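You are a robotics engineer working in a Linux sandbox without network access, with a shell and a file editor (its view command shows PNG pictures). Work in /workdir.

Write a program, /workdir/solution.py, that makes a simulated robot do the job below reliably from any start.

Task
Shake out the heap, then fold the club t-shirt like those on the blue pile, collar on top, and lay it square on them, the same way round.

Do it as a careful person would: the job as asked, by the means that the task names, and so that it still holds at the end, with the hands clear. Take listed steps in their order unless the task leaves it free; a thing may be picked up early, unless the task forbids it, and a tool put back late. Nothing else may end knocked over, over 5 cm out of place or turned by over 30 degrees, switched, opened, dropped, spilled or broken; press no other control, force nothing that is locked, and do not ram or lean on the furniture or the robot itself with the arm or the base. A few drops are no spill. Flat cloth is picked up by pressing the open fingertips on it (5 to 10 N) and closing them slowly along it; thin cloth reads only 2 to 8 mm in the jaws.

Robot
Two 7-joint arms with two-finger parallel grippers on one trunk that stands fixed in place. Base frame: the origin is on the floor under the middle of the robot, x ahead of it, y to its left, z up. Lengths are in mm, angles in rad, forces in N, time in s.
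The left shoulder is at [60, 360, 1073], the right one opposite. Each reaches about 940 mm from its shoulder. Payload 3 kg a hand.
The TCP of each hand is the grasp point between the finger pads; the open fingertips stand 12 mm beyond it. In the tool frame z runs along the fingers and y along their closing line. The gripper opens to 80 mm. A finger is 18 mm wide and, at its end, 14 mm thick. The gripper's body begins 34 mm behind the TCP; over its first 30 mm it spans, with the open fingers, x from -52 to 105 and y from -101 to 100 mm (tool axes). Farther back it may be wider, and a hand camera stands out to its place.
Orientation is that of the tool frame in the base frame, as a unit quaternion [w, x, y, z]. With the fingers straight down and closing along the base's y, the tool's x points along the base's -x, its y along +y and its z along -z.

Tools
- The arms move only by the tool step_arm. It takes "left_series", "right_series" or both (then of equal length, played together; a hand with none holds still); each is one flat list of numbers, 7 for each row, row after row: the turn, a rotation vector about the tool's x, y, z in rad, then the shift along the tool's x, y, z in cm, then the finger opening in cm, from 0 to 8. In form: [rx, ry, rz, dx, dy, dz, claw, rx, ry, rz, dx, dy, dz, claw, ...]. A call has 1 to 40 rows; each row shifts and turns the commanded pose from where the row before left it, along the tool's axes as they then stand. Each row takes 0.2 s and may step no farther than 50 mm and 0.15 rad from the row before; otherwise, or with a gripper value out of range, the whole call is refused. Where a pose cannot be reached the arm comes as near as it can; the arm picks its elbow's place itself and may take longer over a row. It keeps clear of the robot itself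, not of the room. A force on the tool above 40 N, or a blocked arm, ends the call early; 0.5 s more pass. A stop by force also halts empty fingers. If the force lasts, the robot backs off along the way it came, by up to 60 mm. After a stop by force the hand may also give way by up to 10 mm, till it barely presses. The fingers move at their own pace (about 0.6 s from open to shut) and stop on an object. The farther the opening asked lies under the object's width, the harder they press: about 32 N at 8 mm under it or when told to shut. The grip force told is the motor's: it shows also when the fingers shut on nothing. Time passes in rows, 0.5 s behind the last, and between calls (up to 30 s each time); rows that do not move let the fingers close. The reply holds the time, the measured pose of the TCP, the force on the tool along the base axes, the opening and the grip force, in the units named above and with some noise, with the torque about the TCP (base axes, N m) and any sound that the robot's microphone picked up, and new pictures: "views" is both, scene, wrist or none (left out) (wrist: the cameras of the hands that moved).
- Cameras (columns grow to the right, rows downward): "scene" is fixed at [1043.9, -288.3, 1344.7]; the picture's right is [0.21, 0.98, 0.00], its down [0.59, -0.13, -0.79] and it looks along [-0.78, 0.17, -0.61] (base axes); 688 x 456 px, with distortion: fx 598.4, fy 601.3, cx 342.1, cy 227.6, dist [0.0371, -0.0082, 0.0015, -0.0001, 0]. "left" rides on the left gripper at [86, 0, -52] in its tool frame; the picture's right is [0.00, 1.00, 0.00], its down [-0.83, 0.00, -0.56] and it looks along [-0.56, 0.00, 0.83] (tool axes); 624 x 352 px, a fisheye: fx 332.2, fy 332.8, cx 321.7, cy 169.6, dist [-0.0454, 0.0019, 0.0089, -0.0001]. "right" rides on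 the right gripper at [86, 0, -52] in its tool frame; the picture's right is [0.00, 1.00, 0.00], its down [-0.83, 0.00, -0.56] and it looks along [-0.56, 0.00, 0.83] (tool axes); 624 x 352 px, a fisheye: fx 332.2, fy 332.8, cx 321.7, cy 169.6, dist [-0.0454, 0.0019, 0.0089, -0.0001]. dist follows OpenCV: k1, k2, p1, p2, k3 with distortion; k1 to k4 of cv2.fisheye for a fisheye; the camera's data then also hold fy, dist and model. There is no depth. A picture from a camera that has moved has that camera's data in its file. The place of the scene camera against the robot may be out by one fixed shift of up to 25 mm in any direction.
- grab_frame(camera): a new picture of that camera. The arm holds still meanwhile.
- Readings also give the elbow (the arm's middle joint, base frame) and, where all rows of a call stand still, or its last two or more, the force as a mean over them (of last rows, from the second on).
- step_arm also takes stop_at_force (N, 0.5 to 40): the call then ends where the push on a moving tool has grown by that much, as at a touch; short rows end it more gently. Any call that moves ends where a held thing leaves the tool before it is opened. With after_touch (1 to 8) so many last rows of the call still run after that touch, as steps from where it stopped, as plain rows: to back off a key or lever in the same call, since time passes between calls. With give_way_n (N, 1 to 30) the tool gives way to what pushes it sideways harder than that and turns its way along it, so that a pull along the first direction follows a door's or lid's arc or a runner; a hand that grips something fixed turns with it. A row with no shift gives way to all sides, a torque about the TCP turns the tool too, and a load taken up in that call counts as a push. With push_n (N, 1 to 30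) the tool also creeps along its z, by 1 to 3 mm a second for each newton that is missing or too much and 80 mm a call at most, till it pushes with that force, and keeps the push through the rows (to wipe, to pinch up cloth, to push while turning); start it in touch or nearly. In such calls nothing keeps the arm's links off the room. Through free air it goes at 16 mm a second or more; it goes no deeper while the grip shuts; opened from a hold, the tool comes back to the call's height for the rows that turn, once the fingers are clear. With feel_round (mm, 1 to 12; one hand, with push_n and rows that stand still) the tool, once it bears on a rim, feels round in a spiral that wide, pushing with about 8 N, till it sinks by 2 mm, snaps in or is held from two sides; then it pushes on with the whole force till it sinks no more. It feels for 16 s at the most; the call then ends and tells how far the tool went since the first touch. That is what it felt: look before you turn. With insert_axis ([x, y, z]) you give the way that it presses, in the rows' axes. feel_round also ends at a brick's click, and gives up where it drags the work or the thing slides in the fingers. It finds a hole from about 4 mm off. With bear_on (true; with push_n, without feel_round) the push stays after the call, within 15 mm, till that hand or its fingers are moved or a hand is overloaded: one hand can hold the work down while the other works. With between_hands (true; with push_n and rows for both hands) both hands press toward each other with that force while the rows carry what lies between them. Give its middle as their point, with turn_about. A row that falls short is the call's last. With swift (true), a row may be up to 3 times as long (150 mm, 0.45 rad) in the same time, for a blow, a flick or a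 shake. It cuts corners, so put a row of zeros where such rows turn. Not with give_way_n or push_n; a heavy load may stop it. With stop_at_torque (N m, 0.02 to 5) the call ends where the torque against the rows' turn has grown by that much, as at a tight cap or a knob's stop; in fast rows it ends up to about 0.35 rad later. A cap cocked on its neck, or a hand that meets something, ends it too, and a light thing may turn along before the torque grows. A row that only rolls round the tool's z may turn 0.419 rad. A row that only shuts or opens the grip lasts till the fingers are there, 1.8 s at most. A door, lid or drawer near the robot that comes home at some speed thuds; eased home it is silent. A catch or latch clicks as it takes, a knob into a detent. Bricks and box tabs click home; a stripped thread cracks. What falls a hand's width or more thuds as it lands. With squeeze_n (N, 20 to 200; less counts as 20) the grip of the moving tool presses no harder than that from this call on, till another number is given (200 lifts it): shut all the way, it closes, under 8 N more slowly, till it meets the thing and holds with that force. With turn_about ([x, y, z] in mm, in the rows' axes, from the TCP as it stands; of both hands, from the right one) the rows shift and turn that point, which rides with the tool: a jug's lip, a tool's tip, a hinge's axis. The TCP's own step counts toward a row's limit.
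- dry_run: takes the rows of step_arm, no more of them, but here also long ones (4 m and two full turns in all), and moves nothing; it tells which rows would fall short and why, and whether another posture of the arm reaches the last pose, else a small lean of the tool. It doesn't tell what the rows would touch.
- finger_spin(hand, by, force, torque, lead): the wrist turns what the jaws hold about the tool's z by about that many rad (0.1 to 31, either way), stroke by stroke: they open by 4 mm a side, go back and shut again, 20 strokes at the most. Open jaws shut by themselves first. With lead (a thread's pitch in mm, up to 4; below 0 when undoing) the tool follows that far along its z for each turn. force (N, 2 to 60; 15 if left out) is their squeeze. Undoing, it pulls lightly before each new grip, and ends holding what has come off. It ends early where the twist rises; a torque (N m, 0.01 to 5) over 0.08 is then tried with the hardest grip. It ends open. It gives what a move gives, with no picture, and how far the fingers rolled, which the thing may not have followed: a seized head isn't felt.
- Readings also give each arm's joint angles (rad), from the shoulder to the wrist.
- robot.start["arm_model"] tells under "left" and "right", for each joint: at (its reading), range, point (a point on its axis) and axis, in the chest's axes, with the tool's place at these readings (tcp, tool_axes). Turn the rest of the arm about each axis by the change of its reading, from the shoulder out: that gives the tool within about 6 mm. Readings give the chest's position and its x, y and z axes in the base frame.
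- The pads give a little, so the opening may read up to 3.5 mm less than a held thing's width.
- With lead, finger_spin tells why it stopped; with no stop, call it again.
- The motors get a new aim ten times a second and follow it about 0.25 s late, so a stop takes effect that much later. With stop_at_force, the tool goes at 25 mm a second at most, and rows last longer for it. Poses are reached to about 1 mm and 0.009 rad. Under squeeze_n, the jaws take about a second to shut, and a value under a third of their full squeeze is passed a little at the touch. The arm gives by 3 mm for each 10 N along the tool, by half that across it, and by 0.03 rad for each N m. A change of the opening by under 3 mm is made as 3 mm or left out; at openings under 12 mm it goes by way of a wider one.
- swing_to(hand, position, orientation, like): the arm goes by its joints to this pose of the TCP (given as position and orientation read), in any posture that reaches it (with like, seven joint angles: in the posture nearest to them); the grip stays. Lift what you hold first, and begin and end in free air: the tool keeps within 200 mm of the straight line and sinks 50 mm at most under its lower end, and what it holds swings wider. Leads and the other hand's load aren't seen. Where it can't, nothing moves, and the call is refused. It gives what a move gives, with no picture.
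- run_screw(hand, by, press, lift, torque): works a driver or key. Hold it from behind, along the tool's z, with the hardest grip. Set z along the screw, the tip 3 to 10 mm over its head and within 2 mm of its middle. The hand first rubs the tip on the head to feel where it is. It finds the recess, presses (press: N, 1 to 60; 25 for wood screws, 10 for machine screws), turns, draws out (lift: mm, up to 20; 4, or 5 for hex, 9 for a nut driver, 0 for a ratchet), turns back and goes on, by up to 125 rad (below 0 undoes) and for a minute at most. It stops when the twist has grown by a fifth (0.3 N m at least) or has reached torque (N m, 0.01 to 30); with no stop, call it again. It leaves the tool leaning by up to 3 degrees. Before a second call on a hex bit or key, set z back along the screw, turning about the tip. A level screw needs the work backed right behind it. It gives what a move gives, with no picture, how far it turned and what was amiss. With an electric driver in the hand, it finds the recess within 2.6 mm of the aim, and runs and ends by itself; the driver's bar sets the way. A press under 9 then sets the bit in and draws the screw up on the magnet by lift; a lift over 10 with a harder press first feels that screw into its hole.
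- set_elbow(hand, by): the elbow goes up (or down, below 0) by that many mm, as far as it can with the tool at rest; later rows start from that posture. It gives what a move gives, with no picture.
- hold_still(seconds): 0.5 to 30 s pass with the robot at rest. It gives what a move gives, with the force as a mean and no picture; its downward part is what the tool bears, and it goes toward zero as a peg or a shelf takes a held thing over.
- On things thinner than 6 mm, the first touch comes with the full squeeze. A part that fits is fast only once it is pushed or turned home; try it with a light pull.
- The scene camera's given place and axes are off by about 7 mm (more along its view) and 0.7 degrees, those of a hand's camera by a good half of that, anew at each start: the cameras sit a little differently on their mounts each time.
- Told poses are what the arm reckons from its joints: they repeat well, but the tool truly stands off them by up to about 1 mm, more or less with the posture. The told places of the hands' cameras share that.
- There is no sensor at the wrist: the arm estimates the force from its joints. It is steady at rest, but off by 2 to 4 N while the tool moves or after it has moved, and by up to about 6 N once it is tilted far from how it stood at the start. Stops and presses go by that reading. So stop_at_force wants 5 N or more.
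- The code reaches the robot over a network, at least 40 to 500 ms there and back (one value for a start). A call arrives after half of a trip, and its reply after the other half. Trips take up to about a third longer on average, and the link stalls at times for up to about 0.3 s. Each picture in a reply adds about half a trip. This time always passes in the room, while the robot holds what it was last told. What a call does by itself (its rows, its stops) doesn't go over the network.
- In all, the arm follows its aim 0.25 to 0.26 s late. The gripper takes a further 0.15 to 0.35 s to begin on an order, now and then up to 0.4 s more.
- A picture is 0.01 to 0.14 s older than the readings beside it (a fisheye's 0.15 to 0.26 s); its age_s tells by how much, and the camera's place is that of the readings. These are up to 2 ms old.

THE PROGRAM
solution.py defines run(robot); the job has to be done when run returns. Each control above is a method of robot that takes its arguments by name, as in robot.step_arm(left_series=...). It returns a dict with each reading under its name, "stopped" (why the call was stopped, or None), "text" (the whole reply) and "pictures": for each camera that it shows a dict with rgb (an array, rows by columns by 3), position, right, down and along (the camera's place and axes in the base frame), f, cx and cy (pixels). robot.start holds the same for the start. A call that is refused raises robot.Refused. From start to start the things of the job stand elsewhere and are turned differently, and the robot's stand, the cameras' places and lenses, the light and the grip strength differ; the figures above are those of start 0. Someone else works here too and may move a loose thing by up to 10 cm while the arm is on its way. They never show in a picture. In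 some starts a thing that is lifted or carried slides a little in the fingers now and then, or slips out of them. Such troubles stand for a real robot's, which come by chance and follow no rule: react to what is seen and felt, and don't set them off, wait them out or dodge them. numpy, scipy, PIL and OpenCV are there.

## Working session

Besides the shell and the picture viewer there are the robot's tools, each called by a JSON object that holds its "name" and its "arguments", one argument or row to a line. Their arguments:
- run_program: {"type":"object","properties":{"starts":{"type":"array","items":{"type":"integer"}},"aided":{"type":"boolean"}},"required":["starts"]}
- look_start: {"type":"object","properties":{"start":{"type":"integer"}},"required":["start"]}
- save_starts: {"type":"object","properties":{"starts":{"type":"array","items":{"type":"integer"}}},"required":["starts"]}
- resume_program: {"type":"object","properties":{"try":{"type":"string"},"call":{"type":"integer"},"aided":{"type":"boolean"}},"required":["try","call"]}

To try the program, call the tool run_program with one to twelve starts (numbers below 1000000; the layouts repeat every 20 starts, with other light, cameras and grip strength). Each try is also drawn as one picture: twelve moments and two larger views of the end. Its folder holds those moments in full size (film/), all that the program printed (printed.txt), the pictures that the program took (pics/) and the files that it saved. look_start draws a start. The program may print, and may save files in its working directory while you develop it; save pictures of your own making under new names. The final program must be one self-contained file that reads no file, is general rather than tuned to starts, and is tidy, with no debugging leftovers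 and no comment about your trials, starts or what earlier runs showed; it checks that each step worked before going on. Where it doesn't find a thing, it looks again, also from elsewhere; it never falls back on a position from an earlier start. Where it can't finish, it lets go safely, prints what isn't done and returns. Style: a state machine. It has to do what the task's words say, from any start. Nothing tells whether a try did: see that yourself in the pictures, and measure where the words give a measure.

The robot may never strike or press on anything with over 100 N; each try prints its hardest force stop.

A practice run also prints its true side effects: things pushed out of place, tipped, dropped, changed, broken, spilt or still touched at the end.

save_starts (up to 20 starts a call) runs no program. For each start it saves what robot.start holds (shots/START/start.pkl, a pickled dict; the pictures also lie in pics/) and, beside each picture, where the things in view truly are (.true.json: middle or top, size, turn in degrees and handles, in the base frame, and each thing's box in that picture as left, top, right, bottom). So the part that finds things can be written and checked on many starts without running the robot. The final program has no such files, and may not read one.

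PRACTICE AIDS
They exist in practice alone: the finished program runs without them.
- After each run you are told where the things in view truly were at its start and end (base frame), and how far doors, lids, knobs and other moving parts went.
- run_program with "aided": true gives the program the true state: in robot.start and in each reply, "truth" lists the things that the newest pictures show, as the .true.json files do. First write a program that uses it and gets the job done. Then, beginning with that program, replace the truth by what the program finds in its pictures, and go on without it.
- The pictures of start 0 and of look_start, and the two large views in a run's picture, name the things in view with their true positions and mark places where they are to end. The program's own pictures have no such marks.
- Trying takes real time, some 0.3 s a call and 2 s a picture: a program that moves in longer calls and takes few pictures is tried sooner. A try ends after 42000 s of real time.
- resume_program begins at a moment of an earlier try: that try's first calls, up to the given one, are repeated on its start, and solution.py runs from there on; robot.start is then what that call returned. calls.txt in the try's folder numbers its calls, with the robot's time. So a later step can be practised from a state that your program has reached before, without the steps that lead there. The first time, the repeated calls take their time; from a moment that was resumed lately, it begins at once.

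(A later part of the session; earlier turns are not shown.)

```bash
cd /workdir && sed -n 1,520p core.py
```

```text
"""Shakes out a t-shirt, folds it like those on the pile and lays it on them.

The pile's board is slid aside to free the table. The shirt is hung from its lowest corners, then
shaken and laid out by pairs of corners until it lies open, crosswise and face up. Lifted on the
line of one side fold, it folds there by its own weight and is laid face down. The other side is
folded over. The strip is lifted by its shoulders and laid on the pile hem first, there and back,
which folds it in half with the collar on top. The board is slid back.
Lengths are in mm, angles in degrees.
"""
import cv2
import numpy as np
from scipy.ndimage import map_coordinates
from scipy.optimize import least_squares
from scipy.spatial.transform import Rotation

HANDS = ('left', 'right')
SIDE = {'left': 1, 'right': -1}
OTHER = {'left': 'right', 'right': 'left'}
SHOULDER = {h: np.array([60., 360. * SIDE[h], 1073.]) for h in HANDS}
DOWN = np.diag([-1., 1., -1.])          # fingers straight down, closing along y
CAMERA = np.array([86., 0., -52.])      # a hand's camera in its tool frame
WRIST_NEAREST, WRIST_FARTHEST = 350, 690
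WRIST_ROOM = 244                        # least distance between the two wrists
PINCH_REACH = 835
ONE_CORNER = 5.6                        # a thicker hold has more than one corner in it

TABLE, BOARD_TOP, PILE_TOP = 740., 755., 796.
TABLE_NEAR, TABLE_RIGHT, TABLE_LEFT = 420., -520., 730.
BOARD_SIZE, FOLDED_SIZE = (300., 260.), (244., 215.)
BOARD_ASIDE = (580., 400., 0.)
LAMP_ZONE = (625., 470.)                # the fingers keep out of the table's far left part
FOLD = FOLDED_SIZE[1] / 2               # from the shirt's middle line to a side fold
HEM_FOLD = FOLD - 10                    # the hem end is folded narrower, to lie hidden
LAY_X, LAY_Y = 460., -110.              # where the middle between the hands ends as they lay out
BEND = 14.                              # cloth that the bend of the first side fold takes up
SLACK = {'left': 14., 'right': 36.}     # cloth that a side fold takes up at the hem and at the sleeve

# Half of the shirt's outline: (from the hem towards the collar, from the middle line).
HEM, ARMPIT, CUFF, SLEEVE, SEAM, NECK, NAPE = (np.array(p, float) for p in (
    (0, 180), (282, 180), (248, 207), (350, 268), (422, 152), (465, 54), (447, 0)))
OPEN_HALF = np.array([HEM, ARMPIT, CUFF, SLEEVE, SEAM, NECK, NAPE])
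FOLDED_HALF = np.array([(0, HEM_FOLD), (232, FOLD), (442, FOLD), NECK, NAPE])
OPEN_AREA = 176600.
EMBLEM = np.array([305., 0.])

# Ways to hold the shirt: the left hand's part, the right hand's, 1 if both are on one side of
# the shirt, how far it then hangs down, and a cost: the lower, the better it comes to lie.
HOLDS = (('hem', 'shoulder', 1, 425, 0), ('hem', 'sleeve', 1, 460, 30), ('hem', 'hem', -1, 445, 45),
         ('shoulder', 'shoulder', -1, 405, 55), ('shoulder', 'hem', 1, 425, 75), ('sleeve', 'hem', 1, 460, 95))

CELL = 2.
GX, GY = np.meshgrid(np.arange(300, 1100, CELL), np.arange(-620, 820, CELL), indexing='ij')
GRID = np.stack([GX, GY], -1)
ON_TABLE = (GX > TABLE_NEAR - 25) & (GY > TABLE_RIGHT) & (GY < TABLE_LEFT)


class Lost(Exception):
    """A move went wrong, or the cloth is not in a hand that should hold it."""


class Stuck(Exception):
    """The job cannot go on."""


# ---------------------------------------------------------------- geometry

def V(*values):
    return np.array(values, float)


def norm(v):
    return np.linalg.norm(v, axis=-1)


def unit(v):
    return np.asarray(v, float) / (norm(v) + 1e-9)


def at(p, z):
    return V(p[0], p[1], z)


def heading(v):
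    return np.degrees(np.arctan2(v[1], v[0]))


def towards(angle):
    return V(np.cos(np.radians(angle)), np.sin(np.radians(angle)))


def wrap(angle, middle=0., period=360.):
    return (angle - middle + period / 2) % period - period / 2 + middle


def turn(axis, angle):
    return cv2.Rodrigues(V(*axis) * np.radians(angle))[0]


def rotvec(R):
    return Rotation.from_matrix(R).as_rotvec()


def turned(angle, vectors):
    return np.asarray(vectors, float) @ turn([0, 0, 1], angle)[:2, :2].T


def to_table(pose, points):
    """Points given in the frame of pose = (x, y, heading), as places on the table."""
    return pose[:2] + turned(pose[2], points)


def to_local(pose, points):
    return turned(-pose[2], points - pose[:2])


def rectangle(size):
    return np.array([(1, 1), (-1, 1), (-1, -1), (1, -1)]) * V(*size) / 2


def outline(left, right):
    return np.vstack([left, right[-2::-1] * [1, -1]])


# ---------------------------------------------------------------- arms

def tool(yaw, pitch=0.):
    """Fingers down, turned by yaw; with pitch above 0 they lean away from the camera's side."""
    return turn([0, 0, 1], yaw) @ turn([0, -1, 0], pitch) @ DOWN


def tipped(R, way, angle):
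    """The tool R with its fingers leaning farther along a level way."""
    return turn([way[1], -way[0], 0], angle) @ R


def wrist(p, R):
    return p - 207 * R[:, 2]


def radial(hand, p):
    return unit(p[:2] - SHOULDER[hand][:2])


def stretch(hand, p):
    return norm(p[:2] - SHOULDER[hand][:2])


def too_far(hand, p, R):
    arm = wrist(p, R) - SHOULDER[hand]
    along = arm @ R[:, 2]
    return np.hypot(along, norm(arm - along * R[:, 2]) - 88) > WRIST_FARTHEST


def lean(hand, p, yaw):
    """Fingers down, leaning to or from the shoulder no more than the arm's reach demands."""
    R = tool(yaw)
    for _ in range(45):
        if too_far(hand, p, R):
            R = tipped(R, radial(hand, p), 2)
        elif norm(wrist(p, R) - SHOULDER[hand]) < WRIST_NEAREST:
            R = tipped(R, radial(hand, p), -2)
        else:
            break
    return R


def postures(places, yaws):
    """The tools for hands at places: as upright as their reach and each other allow. The hand
    that is nearer to its shoulder gives way, the more so where the other arm passes over it."""
    tools = {h: lean(h, p, yaws[h]) for h, p in places.items()}
    if len(places) == 2:
        inward = {h: unit((places[OTHER[h]] - places[h])[:2]) for h in HANDS}
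        ahead = {h: inward[h] @ radial(h, places[h]) for h in HANDS}
        ease = {h: max(ahead[h], 0.01) for h in HANDS}
        room = WRIST_ROOM + 28 * min(*ahead.values(), 0) ** 4
        for _ in range(40):
            if norm(np.subtract(*(wrist(places[h], tools[h]) for h in HANDS))) > room:
                break
            tools = {h: tipped(tools[h], inward[h], ease[h] / sum(ease.values())) for h in HANDS}
    return tools


def easy_yaw(hand, p):
    """The yaw from which the hand can turn about 150 degrees either way."""
    return heading(radial(hand, p)) - 46


class Arms:
    """Collects rows for both hands and plays them with step_arm."""

    def __init__(self, robot):
        self.robot, self.reply = robot, robot.start
        self.pose = {h: self.measured(h) for h in HANDS}
        self.yaw = {h: self.yaw_of(h) for h in HANDS}
        self.gap = {h: 80. for h in HANDS}
        self.rows = {h: [] for h in HANDS}

    def measured(self, hand):
        w, x, y, z = self.reply[hand + '_orientation']
        return V(*self.reply[hand + '_position']), Rotation.from_quat([x, y, z, w]).as_matrix()

    def yaw_of(self, hand):
        p, R = self.pose[hand]
        return wrap(heading(R[:, 1]) - 90, easy_yaw(hand, p))

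    def pos(self, hand):
        return self.pose[hand][0].copy()

    def span(self):
        return self.pos('left') - self.pos('right')

    def thickness(self, hand):
        return self.reply[hand + '_finger_gap']

    def holds(self, hand):
        return self.gap[hand] == 0 and self.thickness(hand) > 0.9

    def row(self, hand, p, R):
        p0, R0 = self.pose[hand]
        self.rows[hand].append([*rotvec(R0.T @ R), *(R0.T @ (p - p0) / 10), self.gap[hand] / 10])
        self.pose[hand] = p, R

    def wait(self, hands, rows=0):
        """The hands stand still until all collected rows have run, and for some rows more."""
        end = max(map(len, self.rows.values())) + rows
        for h in hands:
            while len(self.rows[h]) < end:
                self.row(h, *self.pose[h])

    def grip(self, hands, gap):
        self.wait(hands)
        self.gap.update({h: gap for h in hands})
        self.wait(hands, 1)

    def lines(self, goals, yaws, tools):
        """For each hand, seven poses on the straight way to its goal."""
        shares = np.linspace(0, 1, 7)
        places = {h: np.linspace(self.pos(h), V(*goal), 7) for h, goal in goals.items()}
        leans = [postures({h: places[h][k] for h in goals},
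                          {h: self.yaw[h] + share * (yaws[h] - self.yaw[h]) for h in goals})
                 for k, share in enumerate(shares)]
        lines = {}
        for h in goals:
            first = rotvec(self.pose[h][1] @ leans[0][h].T)
            last = rotvec(tools[h] @ leans[-1][h].T) if h in tools else np.zeros(3)
            extra = Rotation.from_rotvec(np.linspace(first, last, 7))
            lines[h] = places[h], extra * Rotation.from_matrix([pair[h] for pair in leans])
        return lines

    def move(self, goals, yaws=(), tools=(), step=49., rows=1):
        """Straight moves of the hands in goals, which start and arrive together."""
        self.wait(goals)
        yaws = {**self.yaw, **dict(yaws)}
        lines = self.lines(goals, yaws, tools)
        turns = {h: (Rs[:-1].inv() * Rs[1:]).as_rotvec() for h, (_, Rs) in lines.items()}
        costs = [np.maximum(norm(np.diff(lines[h][0], axis=0)) / step, norm(turns[h]) / 0.145) for h in goals]
        total = np.r_[0, np.cumsum(np.max(costs, axis=0) + 1e-9)]
        rows = max(rows, int(np.ceil(total[-1] - 1e-6)))
        for s in np.interp(np.linspace(0, total[-1], rows + 1)[1:], total, np.arange(7)):
            k = min(int(s), 5)
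            for h, (places, Rs) in lines.items():
                R = Rs[k] * Rotation.from_rotvec(turns[h][k] * (s - k))
                self.row(h, places[k] + (places[k + 1] - places[k]) * (s - k), R.as_matrix())
        self.yaw = yaws

    def to(self, hand, p, yaw=None, R=None, **options):
        self.move({hand: p}, {} if yaw is None else {hand: yaw}, {} if R is None else {hand: R}, **options)

    def shift(self, hands, by, **options):
        self.move({h: self.pos(h) + by for h in hands}, tools={h: self.pose[h][1] for h in hands}, **options)

    def travel(self, goals, yaws, tools):
        """Moves empty hands. Where they start or end close together, they pass side by side."""
        for places, turned in (({h: self.pos(h) for h in goals}, self.yaw), (goals, yaws)):
            if len(goals) == 2 and norm(places['left'] - places['right']) < 255:
                apart = 260 - (places['left'] - places['right'])[1]
                self.move({h: p + (0, SIDE[h] * apart / 2, 70) for h, p in places.items()}, turned)
        self.move(goals, yaws, tools)

    def unwind(self, hand, p, R):
        """If the wrist has turned over, or the hand is not at p, swings the arm to that pose."""
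        if abs(self.reply[hand + '_joint angles'][4]) < 1.8 and norm(self.measured(hand)[0] - p) < 25:
            return False
        azimuth = np.radians(-heading(radial(hand, p)))
        x, y, z, w = Rotation.from_matrix(R).as_quat()
        try:
            self.reply = self.robot.swing_to(hand=hand, position=p.tolist(), orientation=[w, x, y, z],
                                             like=[azimuth, -0.2, 0., 1.9, 0., 1.6, azimuth])
        except self.robot.Refused:
            return False
        self.pose[hand] = self.measured(hand)
        self.yaw[hand] = self.yaw_of(hand)
        return True

    def play(self, views=None, **options):
        """Sends the collected rows; tells whether they all ran as planned."""
        moved = [h for h in HANDS if self.rows[h]]
        self.wait(moved)
        rows, self.rows = self.rows, {h: [] for h in HANDS}
        count, ran = max(map(len, rows.values())), True
        for i in range(0, count, 40):
            series = {h + '_series': np.ravel(rows[h][i:i + 40]).tolist() for h in moved}
            if views and i + 40 >= count:
                series['views'] = views
            self.reply = self.robot.step_arm(**series, **options)
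            if self.reply['stopped'] or 'meet the other arm' in self.reply['text']:
                ran = False
                break
        for h in moved:
            (p, R), (true_p, true_R) = self.pose[h], self.measured(h)
            off, askew = norm(true_p - p), norm(rotvec(true_R.T @ R)) > 0.015
            ran = ran and off < 60
            self.pose[h] = true_p if not ran or off > 6 else p, true_R if askew else R
            if askew:
                self.yaw[h] = self.yaw_of(h)
        return ran


# ---------------------------------------------------------------- vision

def project(camera, points):
    """Pixel coordinates of points in a hand's fisheye picture."""
    d = points - V(*camera['position'])
    x, y, z = (d @ V(*camera[axis]) for axis in ('right', 'down', 'along'))
    r = np.hypot(x, y) + 1e-9
    angle = np.arctan2(r, z)
    scale = angle * np.polyval([*camera['dist'][3::-1], 1], angle ** 2) / r
    u, v = camera['f'] * x * scale + camera['cx'], camera['fy'] * y * scale + camera['cy']
    return (np.where(angle < 1.25, c, -1e4).astype(np.float32) for c in (u, v))


class PlanView:
    """What the hand cameras show on a level plane at height z, as masks over GRID. If the
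    board's pose is given, what the pile on it hides is left out."""

    def __init__(self, cameras, z, board=None):
        views, votes = 0, 0
        for camera in cameras:
            u, v = project(camera, np.dstack([GX, GY, np.full_like(GX, z)]))
            rows, columns = camera['rgb'].shape[:2]
            aside = np.abs(u - camera['cx'])
            fingers = (v > 228) & (aside > 80) & (aside < 160 + 0.9 * (v - 228))
            seen = (u > 1) & (u < columns - 2) & (v > 1) & (v < rows - 2) & ~fingers & ON_TABLE
            if board is not None:
                foot, eye = to_table(board, rectangle(V(*FOLDED_SIZE) + 36)), V(*camera['position'])
                top = eye[:2] + (foot - eye[:2]) * (eye[2] - z) / (eye[2] - PILE_TOP)
                seen &= ~paint(cv2.convexHull(np.float32([*foot, *top]))[:, 0])
            picture = cv2.GaussianBlur(camera['rgb'], (0, 0), 0.7)
            r, g, b = cv2.split(cv2.remap(picture, u, v, cv2.INTER_LINEAR).astype(np.float32))
            blueness = (b - r) / (b + r + 12)
            blueness -= np.percentile(blueness[seen], 35) if seen.any() else 0
            votes = votes + seen * np.array([blueness > 0.40, blueness > 0.17, blueness < -0.06])
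            views = views + seen
        self.seen = views > 0
        self.blue, self.covered = (votes[:2] == views) & self.seen
        self.yellow = votes[2] > 0


def morph(mask, operation, size):
    return cv2.morphologyEx(mask.astype(np.uint8), operation, np.ones((size, size))) > 0


def largest(mask):
    """The largest connected part of a mask, with its holes filled."""
    mask = morph(morph(mask, cv2.MORPH_CLOSE, 3), cv2.MORPH_OPEN, 3).astype(np.uint8)
    contours = cv2.findContours(mask, cv2.RETR_EXTERNAL, cv2.CHAIN_APPROX_NONE)[0]
    return cv2.drawContours(np.zeros_like(mask), sorted(contours, key=cv2.contourArea)[-1:], -1, 1, -1) > 0


def paint(polygon):
    cells = (polygon - GRID[0, 0])[:, ::-1] / CELL
    return cv2.fillPoly(np.zeros(GX.shape, np.uint8), [np.int32(np.round(cells))], 1) > 0


def area(mask):
    return mask.sum() * CELL ** 2


def along_edges(polygon, spacing=6.):
    return np.vstack([np.linspace(p, q, int(norm(q - p) / spacing) + 1, endpoint=False)
                      for p, q in zip(polygon, np.roll(polygon, -1, 0))])


def edge_distance(mask):
    """A function giving the distance of table places from the mask's edge, below 0 inside."""
    outside, inside = (cv2.distanceTransform(m.astype(np.uint8), cv2.DIST_L2, 5) for m in (~mask, mask))
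    field = cv2.GaussianBlur(CELL * np.clip(outside - inside, -500, 500), (0, 0), 1).astype(float)
    return lambda p: map_coordinates(field, ((p - GRID[0, 0]) / CELL).T, order=1, mode='nearest')


def fit_outline(polygon, mask, headings):
    """The pose (x, y, heading) in which the polygon best matches the mask."""
    coarse, half, shrink = 4 * CELL, 48, 4
    small = cv2.resize(mask.astype(np.float32), None, fx=1 / shrink, fy=1 / shrink, interpolation=cv2.INTER_AREA)
    small, middle, best = np.pad(small, half), polygon.mean(0), (-np.inf, None)
    for angle in headings:
        corners = to_table(V(0, 0, angle), polygon - middle)
        inside = np.zeros((2 * half + 1,) * 2, np.float32)
        cv2.fillPoly(inside, [np.int32(np.round(corners[:, ::-1] / coarse + half))], 1)
        weights = 2 * inside - cv2.dilate(inside, np.ones((11, 11)))
        _, score, _, (column, row) = cv2.minMaxLoc(cv2.matchTemplate(small, weights, cv2.TM_CCORR))
        if score > best[0]:
            place = GRID[0, 0] + coarse * V(row, column) + (coarse - CELL) / 2
            best = score, V(*to_table(V(*place, angle), -middle), angle)
    distance, points = edge_distance(mask), along_edges(polygon)
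    points = points[to_table(best[1], points)[:, 0] > TABLE_NEAR]
    return least_squares(lambda pose: distance(to_table(pose, points)), best[1], loss='cauchy', f_scale=5.,
                         x_scale=[1, 1, 0.3], max_nfev=30).x


class Outline:
    """An outline as points along its edge, each with the way out of it."""

    def __init__(self, left, right):
        self.polygon = outline(left, right)
        points = along_edges(self.polygon)
        steps = np.roll(points, -1, 0) - points
        self.edge, self.outward = points + steps / 2, turned(90, steps / norm(steps)[:, None])


OPEN = Outline(OPEN_HALF, OPEN_HALF)


def trust(angle):
    """What each edge point of the open shirt counts. One that faces the robot may be a fold."""
    return np.interp(turned(angle, OPEN.outward)[:, 0], (-0.9, -0.6), (0.4, 1))


class Shirt:
    """The shirt as it lies on the table."""

    def __init__(self, mask, view):
        self.mask, self.points, self.distance = mask, GRID[mask], edge_distance(mask)
        self.share = area(mask) / OPEN_AREA
        emblem = morph(mask, cv2.MORPH_ERODE, 9) & view.yellow
        self.face_up = area(emblem) > 250
        self.emblem = GRID[emblem].mean(0) if self.face_up else None

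    def guesses(self):
        """Rough poses in which the open outline follows much of the edge and leaves out little."""
        coarse, half, middle, found = 3 * CELL, 54, V(220, 0), []
        small = cv2.resize(self.mask.astype(np.float32), None, fx=1 / 3, fy=1 / 3, interpolation=cv2.INTER_AREA)
        small = np.pad(small, half)
        for angle in range(0, 360, 5):
            def cells(points):
                return np.int32(np.round(turned(angle, points - middle) / coarse + half))

            weights = np.zeros((2 * half + 1,) * 2, np.float32)
            cv2.fillPoly(weights, [cells(OPEN.polygon)[:, ::-1]], 0.1)
            for side in (1, -1):
                np.add.at(weights, tuple(cells(OPEN.edge - side * 8 * OPEN.outward).T), side * trust(angle))
            _, score, _, (column, row) = cv2.minMaxLoc(cv2.matchTemplate(small, weights, cv2.TM_CCORR))
            found.append((score, V(*GRID[0, 0] + coarse * V(row, column) + CELL - turned(angle, middle), angle)))
        peaks = [f for k, f in enumerate(found) if f[0] >= max(found[k - 1][0], found[(k + 1) % len(found)][0])]
        return [pose for _, pose in sorted(peaks, key=lambda f: -f[0])[:8]]

    def follows(self, pose, slack):
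        """For each edge point of the open outline, whether the shirt's edge runs there (0 to 1)."""
        places, outward = to_table(pose, OPEN.edge), 6 * turned(pose[2], OPEN.outward)
        rise = self.distance(places + outward) - self.distance(places - outward)
        return np.clip(1.6 - np.abs(self.distance(places)) / slack, 0, 1) * np.clip((rise - 8.5) / 2, 0, 1)

    def locate(self):
        """The pose of the part that lies flat: the hem's middle and the way to the collar."""
        fits = []
        for pose in self.guesses():
            for slack in (14, 9):
                start, weights = pose, self.follows(pose, slack) * trust(pose[2])
                pose = least_squares(lambda p: np.r_[weights * self.distance(to_table(p, OPEN.edge)), 0.3 * (p - start)],
                                     start, loss='soft_l1', f_scale=3., max_nfev=10).x
            left_out = area(self.mask & ~paint(to_table(pose, OPEN.edge + 10 * OPEN.outward)))
            score = self.follows(pose, 9) @ trust(pose[2]) - left_out / 360
            if self.face_up:
                score += np.interp(norm(to_local(pose, self.emblem) - EMBLEM), (30, 90), (33, 0))
            fits.append((score, pose))
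        return max(fits, key=lambda fit: fit[0])[1]

    def misfit(self, pose, points):
        return np.abs(self.distance(to_table(pose, points))).max()

    def inside(self, p):
        """A place to pinch the edge at p, and the way into the cloth."""
        inward = unit(self.points[norm(self.points - p) < 45].mean(0) - p)
        return np.maximum(p + 20 * inward, (TABLE_NEAR + 22, -np.inf)), inward

    def outermost(self, direction, near=None):
        around = self.points
        if near is not None:
            distance = norm(around - near)
            around = around[distance < distance.min() + 50]
        depth = around @ unit(direction)
        return around[depth > depth.max() - 3].mean(0)

    def sharpest_corner(self, angles):
        corners = [self.inside(self.outermost(towards(angle))) for angle in angles]
        return min(corners, key=lambda corner: (norm(self.points - corner[0]) < 55).sum())

    def part(self, pose, name, side):
        """Where to pinch a hem corner, a sleeve or a shoulder, and by how much that is in doubt."""
        point, outward = {'hem': (HEM, (-1, 1)), 'sleeve': (SLEEVE, (0.5, 1)), 'shoulder': (SEAM, None)}[name]
        point = point * (1, side)
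        expected = to_table(pose, point)
        if outward:
            found = self.outermost(turned(pose[2], V(*outward) * (1, side)), expected)
        else:
            rim = self.points[self.distance(self.points) > -3]
            found = rim[np.argmin(norm(rim - expected))]
        clear = self.follows(pose, 16)[norm(OPEN.edge - point) < 50].mean()
        return self.inside(found)[0], 0.7 * norm(found - expected) + 25 * (1 - clear)

    def holds(self, pose):
        """All holds that the hands can take: (cost, doubt, kind of hold, {hand: place})."""
        parts = {(name, side): self.part(pose, name, side) for name in ('hem', 'sleeve', 'shoulder') for side in (1, -1)}
        for kind in HOLDS:
            for side in (1, -1):
                (left, doubt), (right, more) = parts[kind[0], side], parts[kind[1], side * kind[2]]
                places = {'left': left, 'right': right}
                ends_face_down = kind[:3:2] == ('hem', 1) and self.face_up == (side == 1)
                if can_take(places):
                    yield kind[4] + doubt + more + abs(swing_of(places)) / 10 + 20 * ends_face_down, doubt + more, kind, places
```

```bash
cd /workdir && sed -n 520,1060p core.py
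```

```text
                    yield kind[4] + doubt + more + abs(swing_of(places)) / 10 + 20 * ends_face_down, doubt + more, kind, places

    def end(self, pose, way, v):
        """How far along the shirt its edge lies at v, towards the hem (way -1) or the collar (1)."""
        local = to_local(pose, self.points)
        along = way * local[np.abs(local[:, 1] - v) < 8, 0]
        if not len(along):
            raise Lost('the shirt is too narrow')
        return way * along.max()


def swing_of(places):
    """How far the hands at places must turn to stand across the robot's front."""
    return wrap(90 - heading(places['left'] - places['right']))


def can_take(places):
    for h in HANDS:
        back, aside = turned(-heading(radial(h, places[h])), places[h] - places[OTHER[h]])
        if stretch(h, places[h]) > (700 if back > 0 and abs(aside) < 110 else PINCH_REACH):
            return False
    return abs(swing_of(places)) < 115 and norm(places['left'] - places['right']) > 190


# ---------------------------------------------------------------- sliding the pile

PUSHES = (90, -90, 0)       # ways of a push in the board's frame: to its left, its right, ahead


def slid(pose, way, length, swing):
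    """The board's pose after a push along an arc that turns it by swing."""
    chord = length * np.sinc(swing / 360)
    course = np.radians(pose[2] + way + swing / 2)
    return np.array([pose[0] + chord * np.cos(course), pose[1] + chord * np.sin(course), pose[2] + swing])


def off_centre(length, swing):
    """How far beside the edge's middle the fingers push, to turn the board by swing."""
    return -np.clip(16000 * np.radians(swing) / (length + 1e-9), -65, 65)


def next_push(pose, goal, slack, least_y):
    """The first of at most two pushes that bring the board nearest to the goal, or None."""
    way, length, bend = (a.ravel() for a in np.meshgrid(PUSHES, np.arange(0, 451, 18.), np.linspace(-1, 1, 9)))
    swing = np.degrees(length * bend / 230)
    effort = 0.5 * (length > 0) + length / 600 + np.abs(swing) / 100

    def miss(poses):
        errors = (np.abs(poses[k] - goal[k]) / slack[k] for k in range(3))
        return sum(np.maximum(e - 0.4, 0) ** 2 + 0.3 * e for e in errors)

    if (np.abs(pose - goal) < slack).all():
        return None
    first = slid(pose, way, length, swing)
    second = slid(first[:, :, None], way, length, swing)
    allowed = (length > 0) & (first[0] > 530) & (first[0] < 720) & (first[1] > least_y) & (first[1] < 430)
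    cost = np.where(allowed, effort + 0.02 * np.sqrt(miss(first)) + (effort + miss(second)).min(1), np.inf)
    k = np.argmin(cost)
    return (way[k], length[k], swing[k]) if cost[k] < miss(pose) + 0.3 else None


def placing_pose(x, home, least_y):
    """The board's pose at x, near to home, that lies left of least_y and in the right hand's reach."""
    x, y, angle = (a.ravel() for a in np.meshgrid(x, np.arange(60, 480, 5.), np.radians(np.arange(-21, 22, 3.))))
    cos, sin = np.cos(angle), np.sin(angle)
    reach = norm(np.c_[x + 85 * (cos + sin), y + 85 * (sin - cos)] - SHOULDER['right'][:2])
    edge = y - (BOARD_SIZE[1] * cos + BOARD_SIZE[0] * np.abs(sin)) / 2
    poses = np.c_[x, y, np.degrees(angle)]
    cost = np.abs(poses - home) @ (1, 1, 2) + 5 * np.maximum(reach - 800, 0) + 100 * np.maximum(least_y - edge, 0)
    return poses[np.argmin(cost)]


# ---------------------------------------------------------------- the job

class Job:
    """Each state is a method that does one step, checks it and returns the next state."""

    def __init__(self, robot):
        self.arms = Arms(robot)
        self.home = self.board = self.pile_cameras = None
        self.shirt = self.shirt_pose = None
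        self.holder = self.tip = None
        self.misses = self.hangs = 0
        self.taken = []
        self.opened = self.placed = False

    # ---- looking

    def look(self, targets):
        """Pictures of places on the table, one for each of the hands in targets."""
        a, R = self.arms, tool(0, -11)
        a.gap.update({h: 80. for h in targets})
        goals = {h: V(x - 165, y, TABLE + 540) - R @ CAMERA for h, (x, y) in targets.items()}
        for _ in range(3):
            a.travel(goals, dict.fromkeys(targets, 0), dict.fromkeys(targets, R))
            a.wait(targets, 1)
            ran = a.play(views='wrist')
            if not any([a.unwind(h, goals[h], R) for h in targets]) and ran:
                return [a.reply['pictures'][h] for h in targets]
        raise Stuck('the hands cannot be raised')

    def rest(self, hand):
        self.arms.to(hand, (400, 40 + 410 * SIDE[hand], 1120), 0)

    def see_pile(self):
        """Finds the board and the pile on it, looking from several places if need be."""
        guess = V(640, 150) if self.board is None else self.board[:2]
        face = rectangle(V(*BOARD_SIZE) - 8)
        for shift in ((0, 0), (0, 0), (0, 150), (0, -120), (80, 0), (0, 300)):
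            target = np.clip(guess + shift, (580, 0), (800, 520))
            cameras = self.look({'left': target, 'right': (600, min(target[1] - 300, -190))})[:1]
            view = PlanView(cameras, BOARD_TOP)
            board = fit_outline(face, view.covered, range(-90, 90, 10))
            edges = to_table(board, along_edges(face))
            if np.mean(np.abs(edge_distance(view.covered)(edges)) < 9) < 0.55:
                continue
            guess = board[:2]
            if norm(guess - target) > 110:
                continue
            emblem = paint(to_table(board, rectangle(V(*FOLDED_SIZE) - 30))) & view.yellow
            if self.board is not None:
                board[2] = wrap(board[2], self.board[2], 180)
            elif emblem.any() and to_local(board, GRID[emblem].mean(0))[0] > 0:
                board[2] = wrap(board[2] + 180)
            self.board, self.pile_cameras = board, cameras
            return
        raise Stuck('the pile was not found')

    def pile_top(self, z):
        """What the pile covered, at the height z, when the board was last seen."""
        blue = morph(PlanView(self.pile_cameras, z).blue, cv2.MORPH_OPEN, 3)
        blue &= paint(to_table(self.board, rectangle(V(*FOLDED_SIZE) + 40)))
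        return paint(cv2.convexHull(np.float32(GRID[blue]))[:, 0])

    def see_shirt(self, targets=None, z=TABLE + 5):
        """Finds the shirt on the table, looking from several places if need be."""
        targets = targets or {'left': (630, 30), 'right': (630, -230)}
        for shift in ((0, 0), (70, -130), (-60, 130)):
            places = {h: V(*p) + shift * V(1, shift[1] * SIDE[h] > 0) for h, p in targets.items()}
            view = PlanView(self.look(places), z, self.board)
            mask = largest(view.blue)
            if area(mask) > 6000:
                self.shirt = Shirt(mask, view)
                return self.shirt
        raise Stuck('the shirt was not found')

    # ---- sliding the pile

    def push(self, way, length, swing):
        """Pushes the board by its edge with the open fingers, as far along the arc as they reach.
        They come in low and slowly where the lamp is near. Tells whether nothing was in the way."""
        a, depth = self.arms, BOARD_SIZE[0 if way == 0 else 1] / 2
        over, shares = PILE_TOP + (65 if self.placed else 34), np.linspace(0, 1, int(length / 33) + 2)

        def fingers(nearer, share, back, z=BOARD_TOP + 2):
            pose = slid(self.board, way, length * share, swing * share) + (0, 0, way)
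            yaw, pitch = (pose[2] - 2 * way, -38 if self.placed else -22) if way else (pose[2], 23)
            aside = np.clip(off_centre(length, swing) + nearer * way / 90, -85, 85)
            return at(to_table(pose, (-depth - 5 - back, aside)), z), yaw, tool(yaw, pitch)

        def reached(hand, nearer):
            return shares[np.cumprod([not too_far(hand, *fingers(nearer, share, 9)[::2]) for share in shares]) > 0]

        x, y, _ = fingers(0, 0, 22)[0]
        near_lamp = y > LAMP_ZONE[1]
        options = [(h, nearer + near_lamp * max(x - LAMP_ZONE[0], 0)) for nearer in (0, 20, 40, 60, 80)
                   for h in (('right',) if way == 0 and y < 280 else ('left',) if way == -90 else HANDS)]
        hand, nearer = max(options, key=lambda option: 33 * len(reached(*option)) - option[1])
        shares = reached(hand, nearer)
        if len(shares) < 2:
            return False
        self.rest(OTHER[hand])
        free = True
        if near_lamp:
            for z in (TABLE + 200, over):
                a.to(hand, *fingers(nearer, 0, -70, z))
            if a.play():
                a.to(hand, *fingers(nearer, 0, 22, over))
                free = a.play(stop_at_force=15)
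        else:
            a.to(hand, *fingers(nearer, 0, 22, TABLE + 170))
        if free:
            for point in ((0, 22), *((share, 9) for share in shares), (shares[-1], 25), (shares[-1], 25, over)):
                a.to(hand, *fingers(nearer, *point))
            free = a.play()
        if free:
            self.board = slid(self.board, way, length * shares[-1], swing * shares[-1])
        a.shift([hand], (0, 0, max(over - a.pos(hand)[2], 0)))
        a.shift([hand], (-50, -50 * (a.pos(hand)[1] > LAMP_ZONE[1]), 40))
        return free

    def slide_pile(self, goal, slack, least_y):
        """Pushes the board towards the goal; gives how far off it ends."""
        blocked = 0
        for _ in range(6):
            push = next_push(self.board, V(*goal), V(*slack), least_y)
            if push is None or blocked > 1:
                break
            blocked += not self.push(*push)
            self.see_pile()
        return np.abs(self.board - goal)

    # ---- handling cloth

    def carry(self, hands, **options):
        """Plays the rows and makes sure that the cloth is still held."""
        ran = self.arms.play(**options)
        if not all(self.arms.holds(h) for h in hands):
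            raise Lost('the cloth is not in the fingers')
        if not ran and 'stop_at_force' not in options:
            raise Lost('a hand was stopped')

    def pinch(self, places, yaws, inward=(0, 0), roll=0., opening=44., floor=TABLE):
        """Presses the open fingertips on the cloth, shuts them and lifts a little. With roll,
        the fingers point inward so that the outer one reaches under a thick edge."""
        a = self.arms
        holding = {h: a.pos(h) for h in HANDS if a.holds(h)}
        tools = postures({**holding, **{h: at(p, floor + 12) for h, p in places.items()}}, {**a.yaw, **yaws})
        goals = {}
        for h, p in places.items():
            tools[h] = R = tipped(tools[h], inward, roll)
            goals[h] = at(p, floor + np.abs(R[2]) @ (9, opening / 2 + 7, 12))
            a.gap[h] = opening
        above = {h: p + (0, 0, 60) for h, p in goals.items()}
        if holding:
            a.move({**holding, **above}, yaws, tools)
        else:
            a.travel(above, yaws, tools)
        a.shift(places, (0, 0, -48))
        a.shift(places, (0, 0, -12), rows=2)
        a.grip(places, 0.)
        a.shift(places, (0, 0, 22))
        self.carry([*holding, *places])

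    def pinch_along(self, places, line, swing=0.):
        """Pinches {hand: place} as pegs would along a line, so that the hands can then turn by
        swing. A hand that has to lean far closes across its lean instead."""
        yaws = {h: heading(radial(h, p)) if stretch(h, p) > 780 else
                wrap(heading(line), easy_yaw(h, p) + 5 - swing / 2, 180) for h, p in places.items()}
        self.pinch(places, yaws)

    def pinch_pair(self, places):
        self.pinch_along(places, places['left'] - places['right'], swing_of(places))

    def shake(self, hands):
        a = self.arms
        a.wait(hands)
        for h in hands:
            p, R = a.pose[h]
            for swing in (-1, -1.3, -0.3, 0.6, 0, -1, -1.3, -0.6, 0):
                a.row(h, p + V(70 * swing, 0, -25 * abs(swing)), R)
        self.carry(hands, swift=True)

    def let_go(self, hands, gap=40., sweep=(0, 0)):
        """Opens the fingers and lifts them. A sweep strokes the released edge flat."""
        self.arms.grip(hands, gap)
        if any(sweep):
            self.arms.shift(hands, at(sweep, 4), step=16)
        self.arms.shift(hands, (0, 0, 90))

    def swing_pair(self, middle, course, span):
        """Carries both hands to either side of middle, the left one towards course, turning
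        them with the cloth as far as the wrists allow. They rise mostly after they have turned."""
        a = self.arms
        line, yaws = a.span(), dict(a.yaw)
        start, swing = a.pos('right') + line / 2, wrap(course - heading(line))
        for share in np.linspace(0, 1, 2 + int(abs(swing) / 30))[1:]:
            half = at(towards(heading(line) + share * swing), 0) * (norm(line) + share * (span - norm(line))) / 2
            goals = {h: start + V(share, share, share ** 2) * (middle - start) + SIDE[h] * half for h in HANDS}
            a.move(goals, {h: np.clip(yaws[h] + share * swing, *(easy_yaw(h, goals[h]) + V(-130, 145))) for h in HANDS})

    def hang(self, depth, longest=0.):
        """Lifts the shirt across the robot's front, draws it taut if the cloth between the hands
        may be up to longest, and shakes it."""
        a = self.arms
        span = max(norm(a.span()) - 15, 215) if longest else norm(a.span())
        self.swing_pair(V(640, LAY_Y, TABLE + depth + 55), 90, span)
        self.carry(HANDS)
        if longest:
            a.move({h: a.pos(h) + (0, SIDE[h] * max(longest - span, 20) / 2, 0) for h in HANDS}, step=15)
            self.carry(HANDS, stop_at_force=5)
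            a.move({h: a.pos(h) - (0, SIDE[h] * 10, 0) for h in HANDS})
        self.shake(HANDS)

    def lay_out(self, depth, end=LAY_X, sweep=(0, 0)):
        """Trails the hanging shirt onto the table towards the robot, up to x = end, and lets go."""
        a = self.arms
        for x, height, step in ((895, depth + 25, 40), (end + 65, 80, 42), (end, 22, 32)):
            a.move({h: (x, a.pos(h)[1], TABLE + height) for h in HANDS}, step=step)
        self.carry(HANDS)
        self.let_go(HANDS, 32., sweep)

    def fold_over(self, ends, rest):
        """Carries the held edge over in a low arch to {hand: place}, rest above the table."""
        a = self.arms
        starts = {h: a.pos(h)[:2] for h in HANDS}
        for share, rise in ((0.12, 0.15), (0.42, 0.38), (0.58, 0.38), (0.85, 0.14), (1, 0)):
            a.move({h: at(starts[h] + share * (ends[h] - starts[h]),
                          TABLE + max(rest, 22 + rise * norm(ends[h] - starts[h]))) for h in HANDS}, step=30)
        self.carry(HANDS)

    # ---- states

    def find_pile(self):
        self.see_pile()
        self.home = self.board.copy()
        return self.clear_table

    def clear_table(self):
        if self.slide_pile(BOARD_ASIDE, (55, 28, 15), self.home[1])[1] > 60:
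            raise Stuck('the pile could not be slid aside')
        return self.shake_out

    def shake_out(self):
        """The right hand takes the heap by its top, shakes it and trails it out."""
        a, points = self.arms, self.see_shirt().points
        middle = points[np.argmin(norm(points - points.mean(0)))]
        height = 13 if self.shirt.share > 0.3 else (92, 50, 13)[min(self.misses, 2)]
        a.gap['right'] = 50.
        a.move({'left': (400, 370, 1120), 'right': at(middle, TABLE + height + 75)})
        a.shift(['right'], (0, 0, -75), step=30)
        a.grip(['right'], 0.)
        a.shift(['right'], (0, 0, 40))
        a.play()
        if not a.holds('right'):
            self.misses += 1
            return self.shake_out
        a.shift(['right'], (0, 0, 100))
        a.to('right', (630, 60, TABLE + 500))
        self.carry(['right'])
        self.shake(['right'])
        a.to('right', (610, 160, TABLE + 400), step=35)
        a.to('right', (610, -230, TABLE + 75), step=42)
        a.to('right', (610, -310, TABLE + 35), step=35)
        self.let_go(['right'])
        self.holder, self.tip = 'left', self.see_shirt().sharpest_corner(range(60, 121, 15))
        return self.hang_from_tip

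    def begin_again(self):
        """Chooses a corner to hang the shirt from."""
        self.tip = self.shirt.sharpest_corner(range(110, 251, 20))
        self.holder = min(HANDS, key=lambda h: stretch(h, self.tip[0]))
        return self.hang_from_tip

    def hang_from_tip(self):
        """One hand hangs the shirt from a corner, shakes it and trails it out to its own side."""
        a, hand = self.arms, self.holder
        if stretch(hand, self.tip[0]) > PINCH_REACH:
            return self.shake_out

        def go(x, aside, height, **options):
            a.to(hand, (x, aside * SIDE[hand] + LAY_Y, TABLE + height), **options)

        self.rest(OTHER[hand])
        self.pinch_along({hand: self.tip[0]}, self.tip[1])
        a.shift([hand], (0, 0, 100))
        go(630, 0, 630, yaw=-60 if hand == 'left' else 10)
        self.carry([hand])
        self.shake([hand])
        go(520, -160, 560, step=40)
        go(745, 215, 150, yaw=-75 if hand == 'left' else -15, step=42)
        go(800, 310, 90, step=35)
        self.carry([hand])
        return self.stretch_ends

    def stretch_ends(self):
        """The free hand takes the corner that hung lowest. If the two are the shirt's far ends,
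        it is stretched between them and laid down; else it is hung from the new corner."""
        a, holder, free = self.arms, self.holder, OTHER[self.holder]
        shirt = self.see_shirt({free: (630, 70 * SIDE[free] + LAY_Y)})
        end = shirt.inside(shirt.outermost(V(-0.45, SIDE[free])))
        self.hangs += 1
        long = norm(end[0] - a.pos(holder)[:2]) > 475 - 30 * self.hangs
        if not long or a.thickness(holder) > ONE_CORNER + self.hangs - 1 or stretch(free, end[0]) > PINCH_REACH:
            a.shift([holder], (0, -SIDE[holder] * 25, -55))
            self.let_go([holder])
            self.holder, self.tip = free, end
            return self.hang_from_tip
        self.pinch_along({free: end[0]}, end[1])
        self.hang(335, 590)
        self.lay_out(335, LAY_X + 40)
        self.hangs, self.taken = 0, []
        return self.spread

    def spread(self):
        """Shakes and lays out the shirt by its best pair of corners, until it lies open and face up."""
        shirt = self.see_shirt()
        self.shirt_pose = pose = shirt.locate()
        self.opened |= shirt.share > 0.8
        if self.opened and shirt.face_up and self.lies_open(pose):
            return self.fold_first_side
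        holds = [(cost + 12 * max(self.taken[-5:].count(kind) - 2, 0), *rest, kind, places) for cost, *rest, kind, places in shirt.holds(pose)]
        cost, doubt, kind, places = min(holds, key=lambda hold: hold[0], default=(np.inf, 0, None, None))
        self.errors = cost, doubt, kind, places
        if cost > 190 or shirt.share < (0.6 if len(self.taken) > 6 else 0.42):
            return self.begin_again
        self.taken.append(kind)
        self.pinch_pair(places)
        self.hang(kind[3], 500 if doubt > 35 else 0)
        self.lay_out(kind[3], LAY_X + 15 * (doubt > 35))
        return self.spread

    def fold_line(self, pose):
        """Where to pinch the hem and the shoulder on the line of the far side's fold."""
        shirt = self.shirt
        hem, top = HEM_FOLD + BEND, FOLD + BEND + to_local(pose, shirt.emblem)[1] / 2
        return {'left': to_table(pose, (shirt.end(pose, -1, hem) + 12, hem)),
                'right': to_table(pose, (shirt.end(pose, 1, top) - 20, top))}

    def lies_open(self, pose):
        """Whether the shirt lies crosswise, with its hem to the left and its far side flat."""
        side = np.linspace((25, HEM[1]), (230, HEM[1]), 8)
        hem = np.linspace((0, HEM[1] - 25), (0, HEM_FOLD), 4)
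        top = np.array([(375, 225), SEAM, (442, FOLD), NECK])
        errors = self.errors = [*(self.shirt.misfit(pose, part) for part in (side, hem, top)),
                                norm(to_local(pose, self.shirt.emblem) - EMBLEM)]
        return all(V(*errors) < (18, 22, 22, 40)) and abs(wrap(pose[2] + 90)) < 60 and can_take(self.fold_line(pose))

    def fold_first_side(self):
        """Lifts the shirt on the line of a side fold, so that the side falls onto its back, and
        lays it face down."""
        a = self.arms
        self.pinch_pair(self.fold_line(self.shirt_pose))
        self.swing_pair(V(760, LAY_Y - 15, TABLE + 430), 90, norm(a.span()) + 4)
        self.lay_out(370, sweep=(-48, 0))
        return self.check_first_side

    def check_first_side(self):
        shirt = self.see_shirt()
        self.shirt_pose = pose = fit_outline(outline(OPEN_HALF, FOLDED_HALF), shirt.mask, range(-105, -74, 5))
        side = np.linspace((25, HEM[1]), (230, HEM[1]), 8)
        hem = np.linspace((0, HEM[1] - 25), (0, -HEM_FOLD + 25), 8)
        top = np.array([(375, 225), SEAM, (442, FOLD), NECK, NECK * (1, -1), (449, 15 - FOLD)])
        fold = np.linspace((30, -HEM_FOLD), (400, -FOLD), 12)
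        errors = self.errors = [shirt.misfit(pose, part) for part in (side, hem, top, fold)]
        return self.fold_other_side if all(V(*errors) < (20, 24, 22, 22)) and not shirt.face_up else self.spread

    def fold_other_side(self):
        """Folds the far side over by its hem corner and its sleeve."""
        pose = self.shirt_pose
        places = {h: self.shirt.part(pose, name, 1)[0] for h, name in zip(HANDS, ('hem', 'sleeve'))}
        if not can_take(places):
            return self.spread
        self.pinch_along(places, towards(pose[2]))
        ends = {}
        for h, fold in zip(HANDS, (HEM_FOLD, FOLD)):
            u, v = to_local(pose, places[h])
            ends[h] = to_table(pose, (u, 2 * fold - v + SLACK[h]))
        self.fold_over(ends, 26)
        self.let_go(HANDS, 36., sweep=(-30, 0))
        return self.check_strip

    def check_strip(self):
        shirt = self.see_shirt(z=TABLE + 7)
        self.shirt_pose = pose = fit_outline(outline(FOLDED_HALF, FOLDED_HALF), shirt.mask, self.shirt_pose[2] + V(-8, 0, 8))
        local = to_local(pose, shirt.points)
        beyond = np.r_[local.max(0) - (NECK[0], FOLD), (0, -FOLD) - local.min(0)]
        missing = shirt.distance(to_table(pose, along_edges(outline(FOLDED_HALF, FOLDED_HALF)))).max()
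        self.errors = [*beyond, missing]
        return self.bring_pile if beyond.max() < 16 and missing < 28 else self.spread

    def bring_pile(self):
        """Slides the board to where both hands reach over the pile."""
        self.see_pile()
        goal = placing_pose(self.board[0], self.home, self.shirt.points[:, 1].max() + 18)
        self.slide_pile(goal, (40, 20, 12), goal[1] - 12)
        return self.lay_on_pile

    def lay_on_pile(self):
        """Lifts the strip by its shoulders and lays it on the pile: the hem near the far edge, then
        to the near edge and back, so that the collar ends on top."""
        a, shirt, pose, half, opening = self.arms, self.shirt, self.shirt_pose, FOLD - 22, 50
        pile = self.board
        held = np.mean([shirt.end(pose, 1, -SIDE[h] * half) for h in HANDS]) + 7 - opening
        hem, neck = shirt.end(pose, -1, 0), to_local(pose, shirt.points)[:, 0].max()
        self.pinch({h: to_table(pose, (held + opening / 2, -SIDE[h] * half)) for h in HANDS},
                   dict.fromkeys(HANDS, wrap(pose[2] + 90)), opening=opening)
        length, edge = held - hem, FOLDED_SIZE[0] / 2
        end, start = edge - (neck - held), neck - hem - 3 * edge - 12
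        a.shift(HANDS, at(-90 * towards(pose[2]), 90), step=35)
        self.swing_pair(at(to_table(pose, (hem + 90, 0)), TABLE + length + 20), pile[2] + 90, 2 * half)
        a.shift(HANDS, (0, 0, PILE_TOP - TABLE + 25), step=35)

        def over(u, height, step):
            a.move({h: at(to_table(pile, (u, SIDE[h] * half)), PILE_TOP + height) for h in HANDS}, step=step)

        over(start, length + 45, 25)
        a.wait(HANDS, 4)
        self.carry(HANDS)
        over(start, length + 8, 15)
        over(-edge - 5, length + 10 - start - edge, 25)
        over(end - 50, 85, 25)
        over(end, 36, 20)
        self.carry(HANDS)
        self.let_go(HANDS, 40., 60 * towards(pile[2]))
        self.placed = True
        return self.check_result

    def check_result(self):
        self.see_pile()
        return self.return_pile

    def return_pile(self):
        self.slide_pile(self.home, (22, 22, 12), self.home[1] - 60)
        return None

    def recover(self):
        """Lays down what is still held, well on the table, and begins again from how it lies."""
        a = self.arms
        held = [h for h in HANDS if a.holds(h)]
        if held:
            x, y, z = np.mean([a.pos(h) for h in held], 0)
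            if z > TABLE + 120:
                a.shift(held, (700 - x, LAY_Y - y, 0), step=35)
                a.shift(held, (-170, 0, TABLE + 60 - z), step=35)
            else:
                a.shift(held, (max(490 - x, 0), 0, 0), step=20)
            a.play()
        self.let_go(HANDS)
        a.play()
        return self.spread

    def run(self, state=None):
        state = state or self.find_pile
        while state:
            try:
                if self.arms.reply['t'] > 1000 and state != self.return_pile:
                    raise Stuck('the shirt could not be folded in time')
                state = state()
            except Lost as trouble:
                print('Trying again:', trouble)
                state = self.recover
            except Stuck as trouble:
                print('Not done:', trouble)
                state = None


def run(robot):
    Job(robot).run()
```

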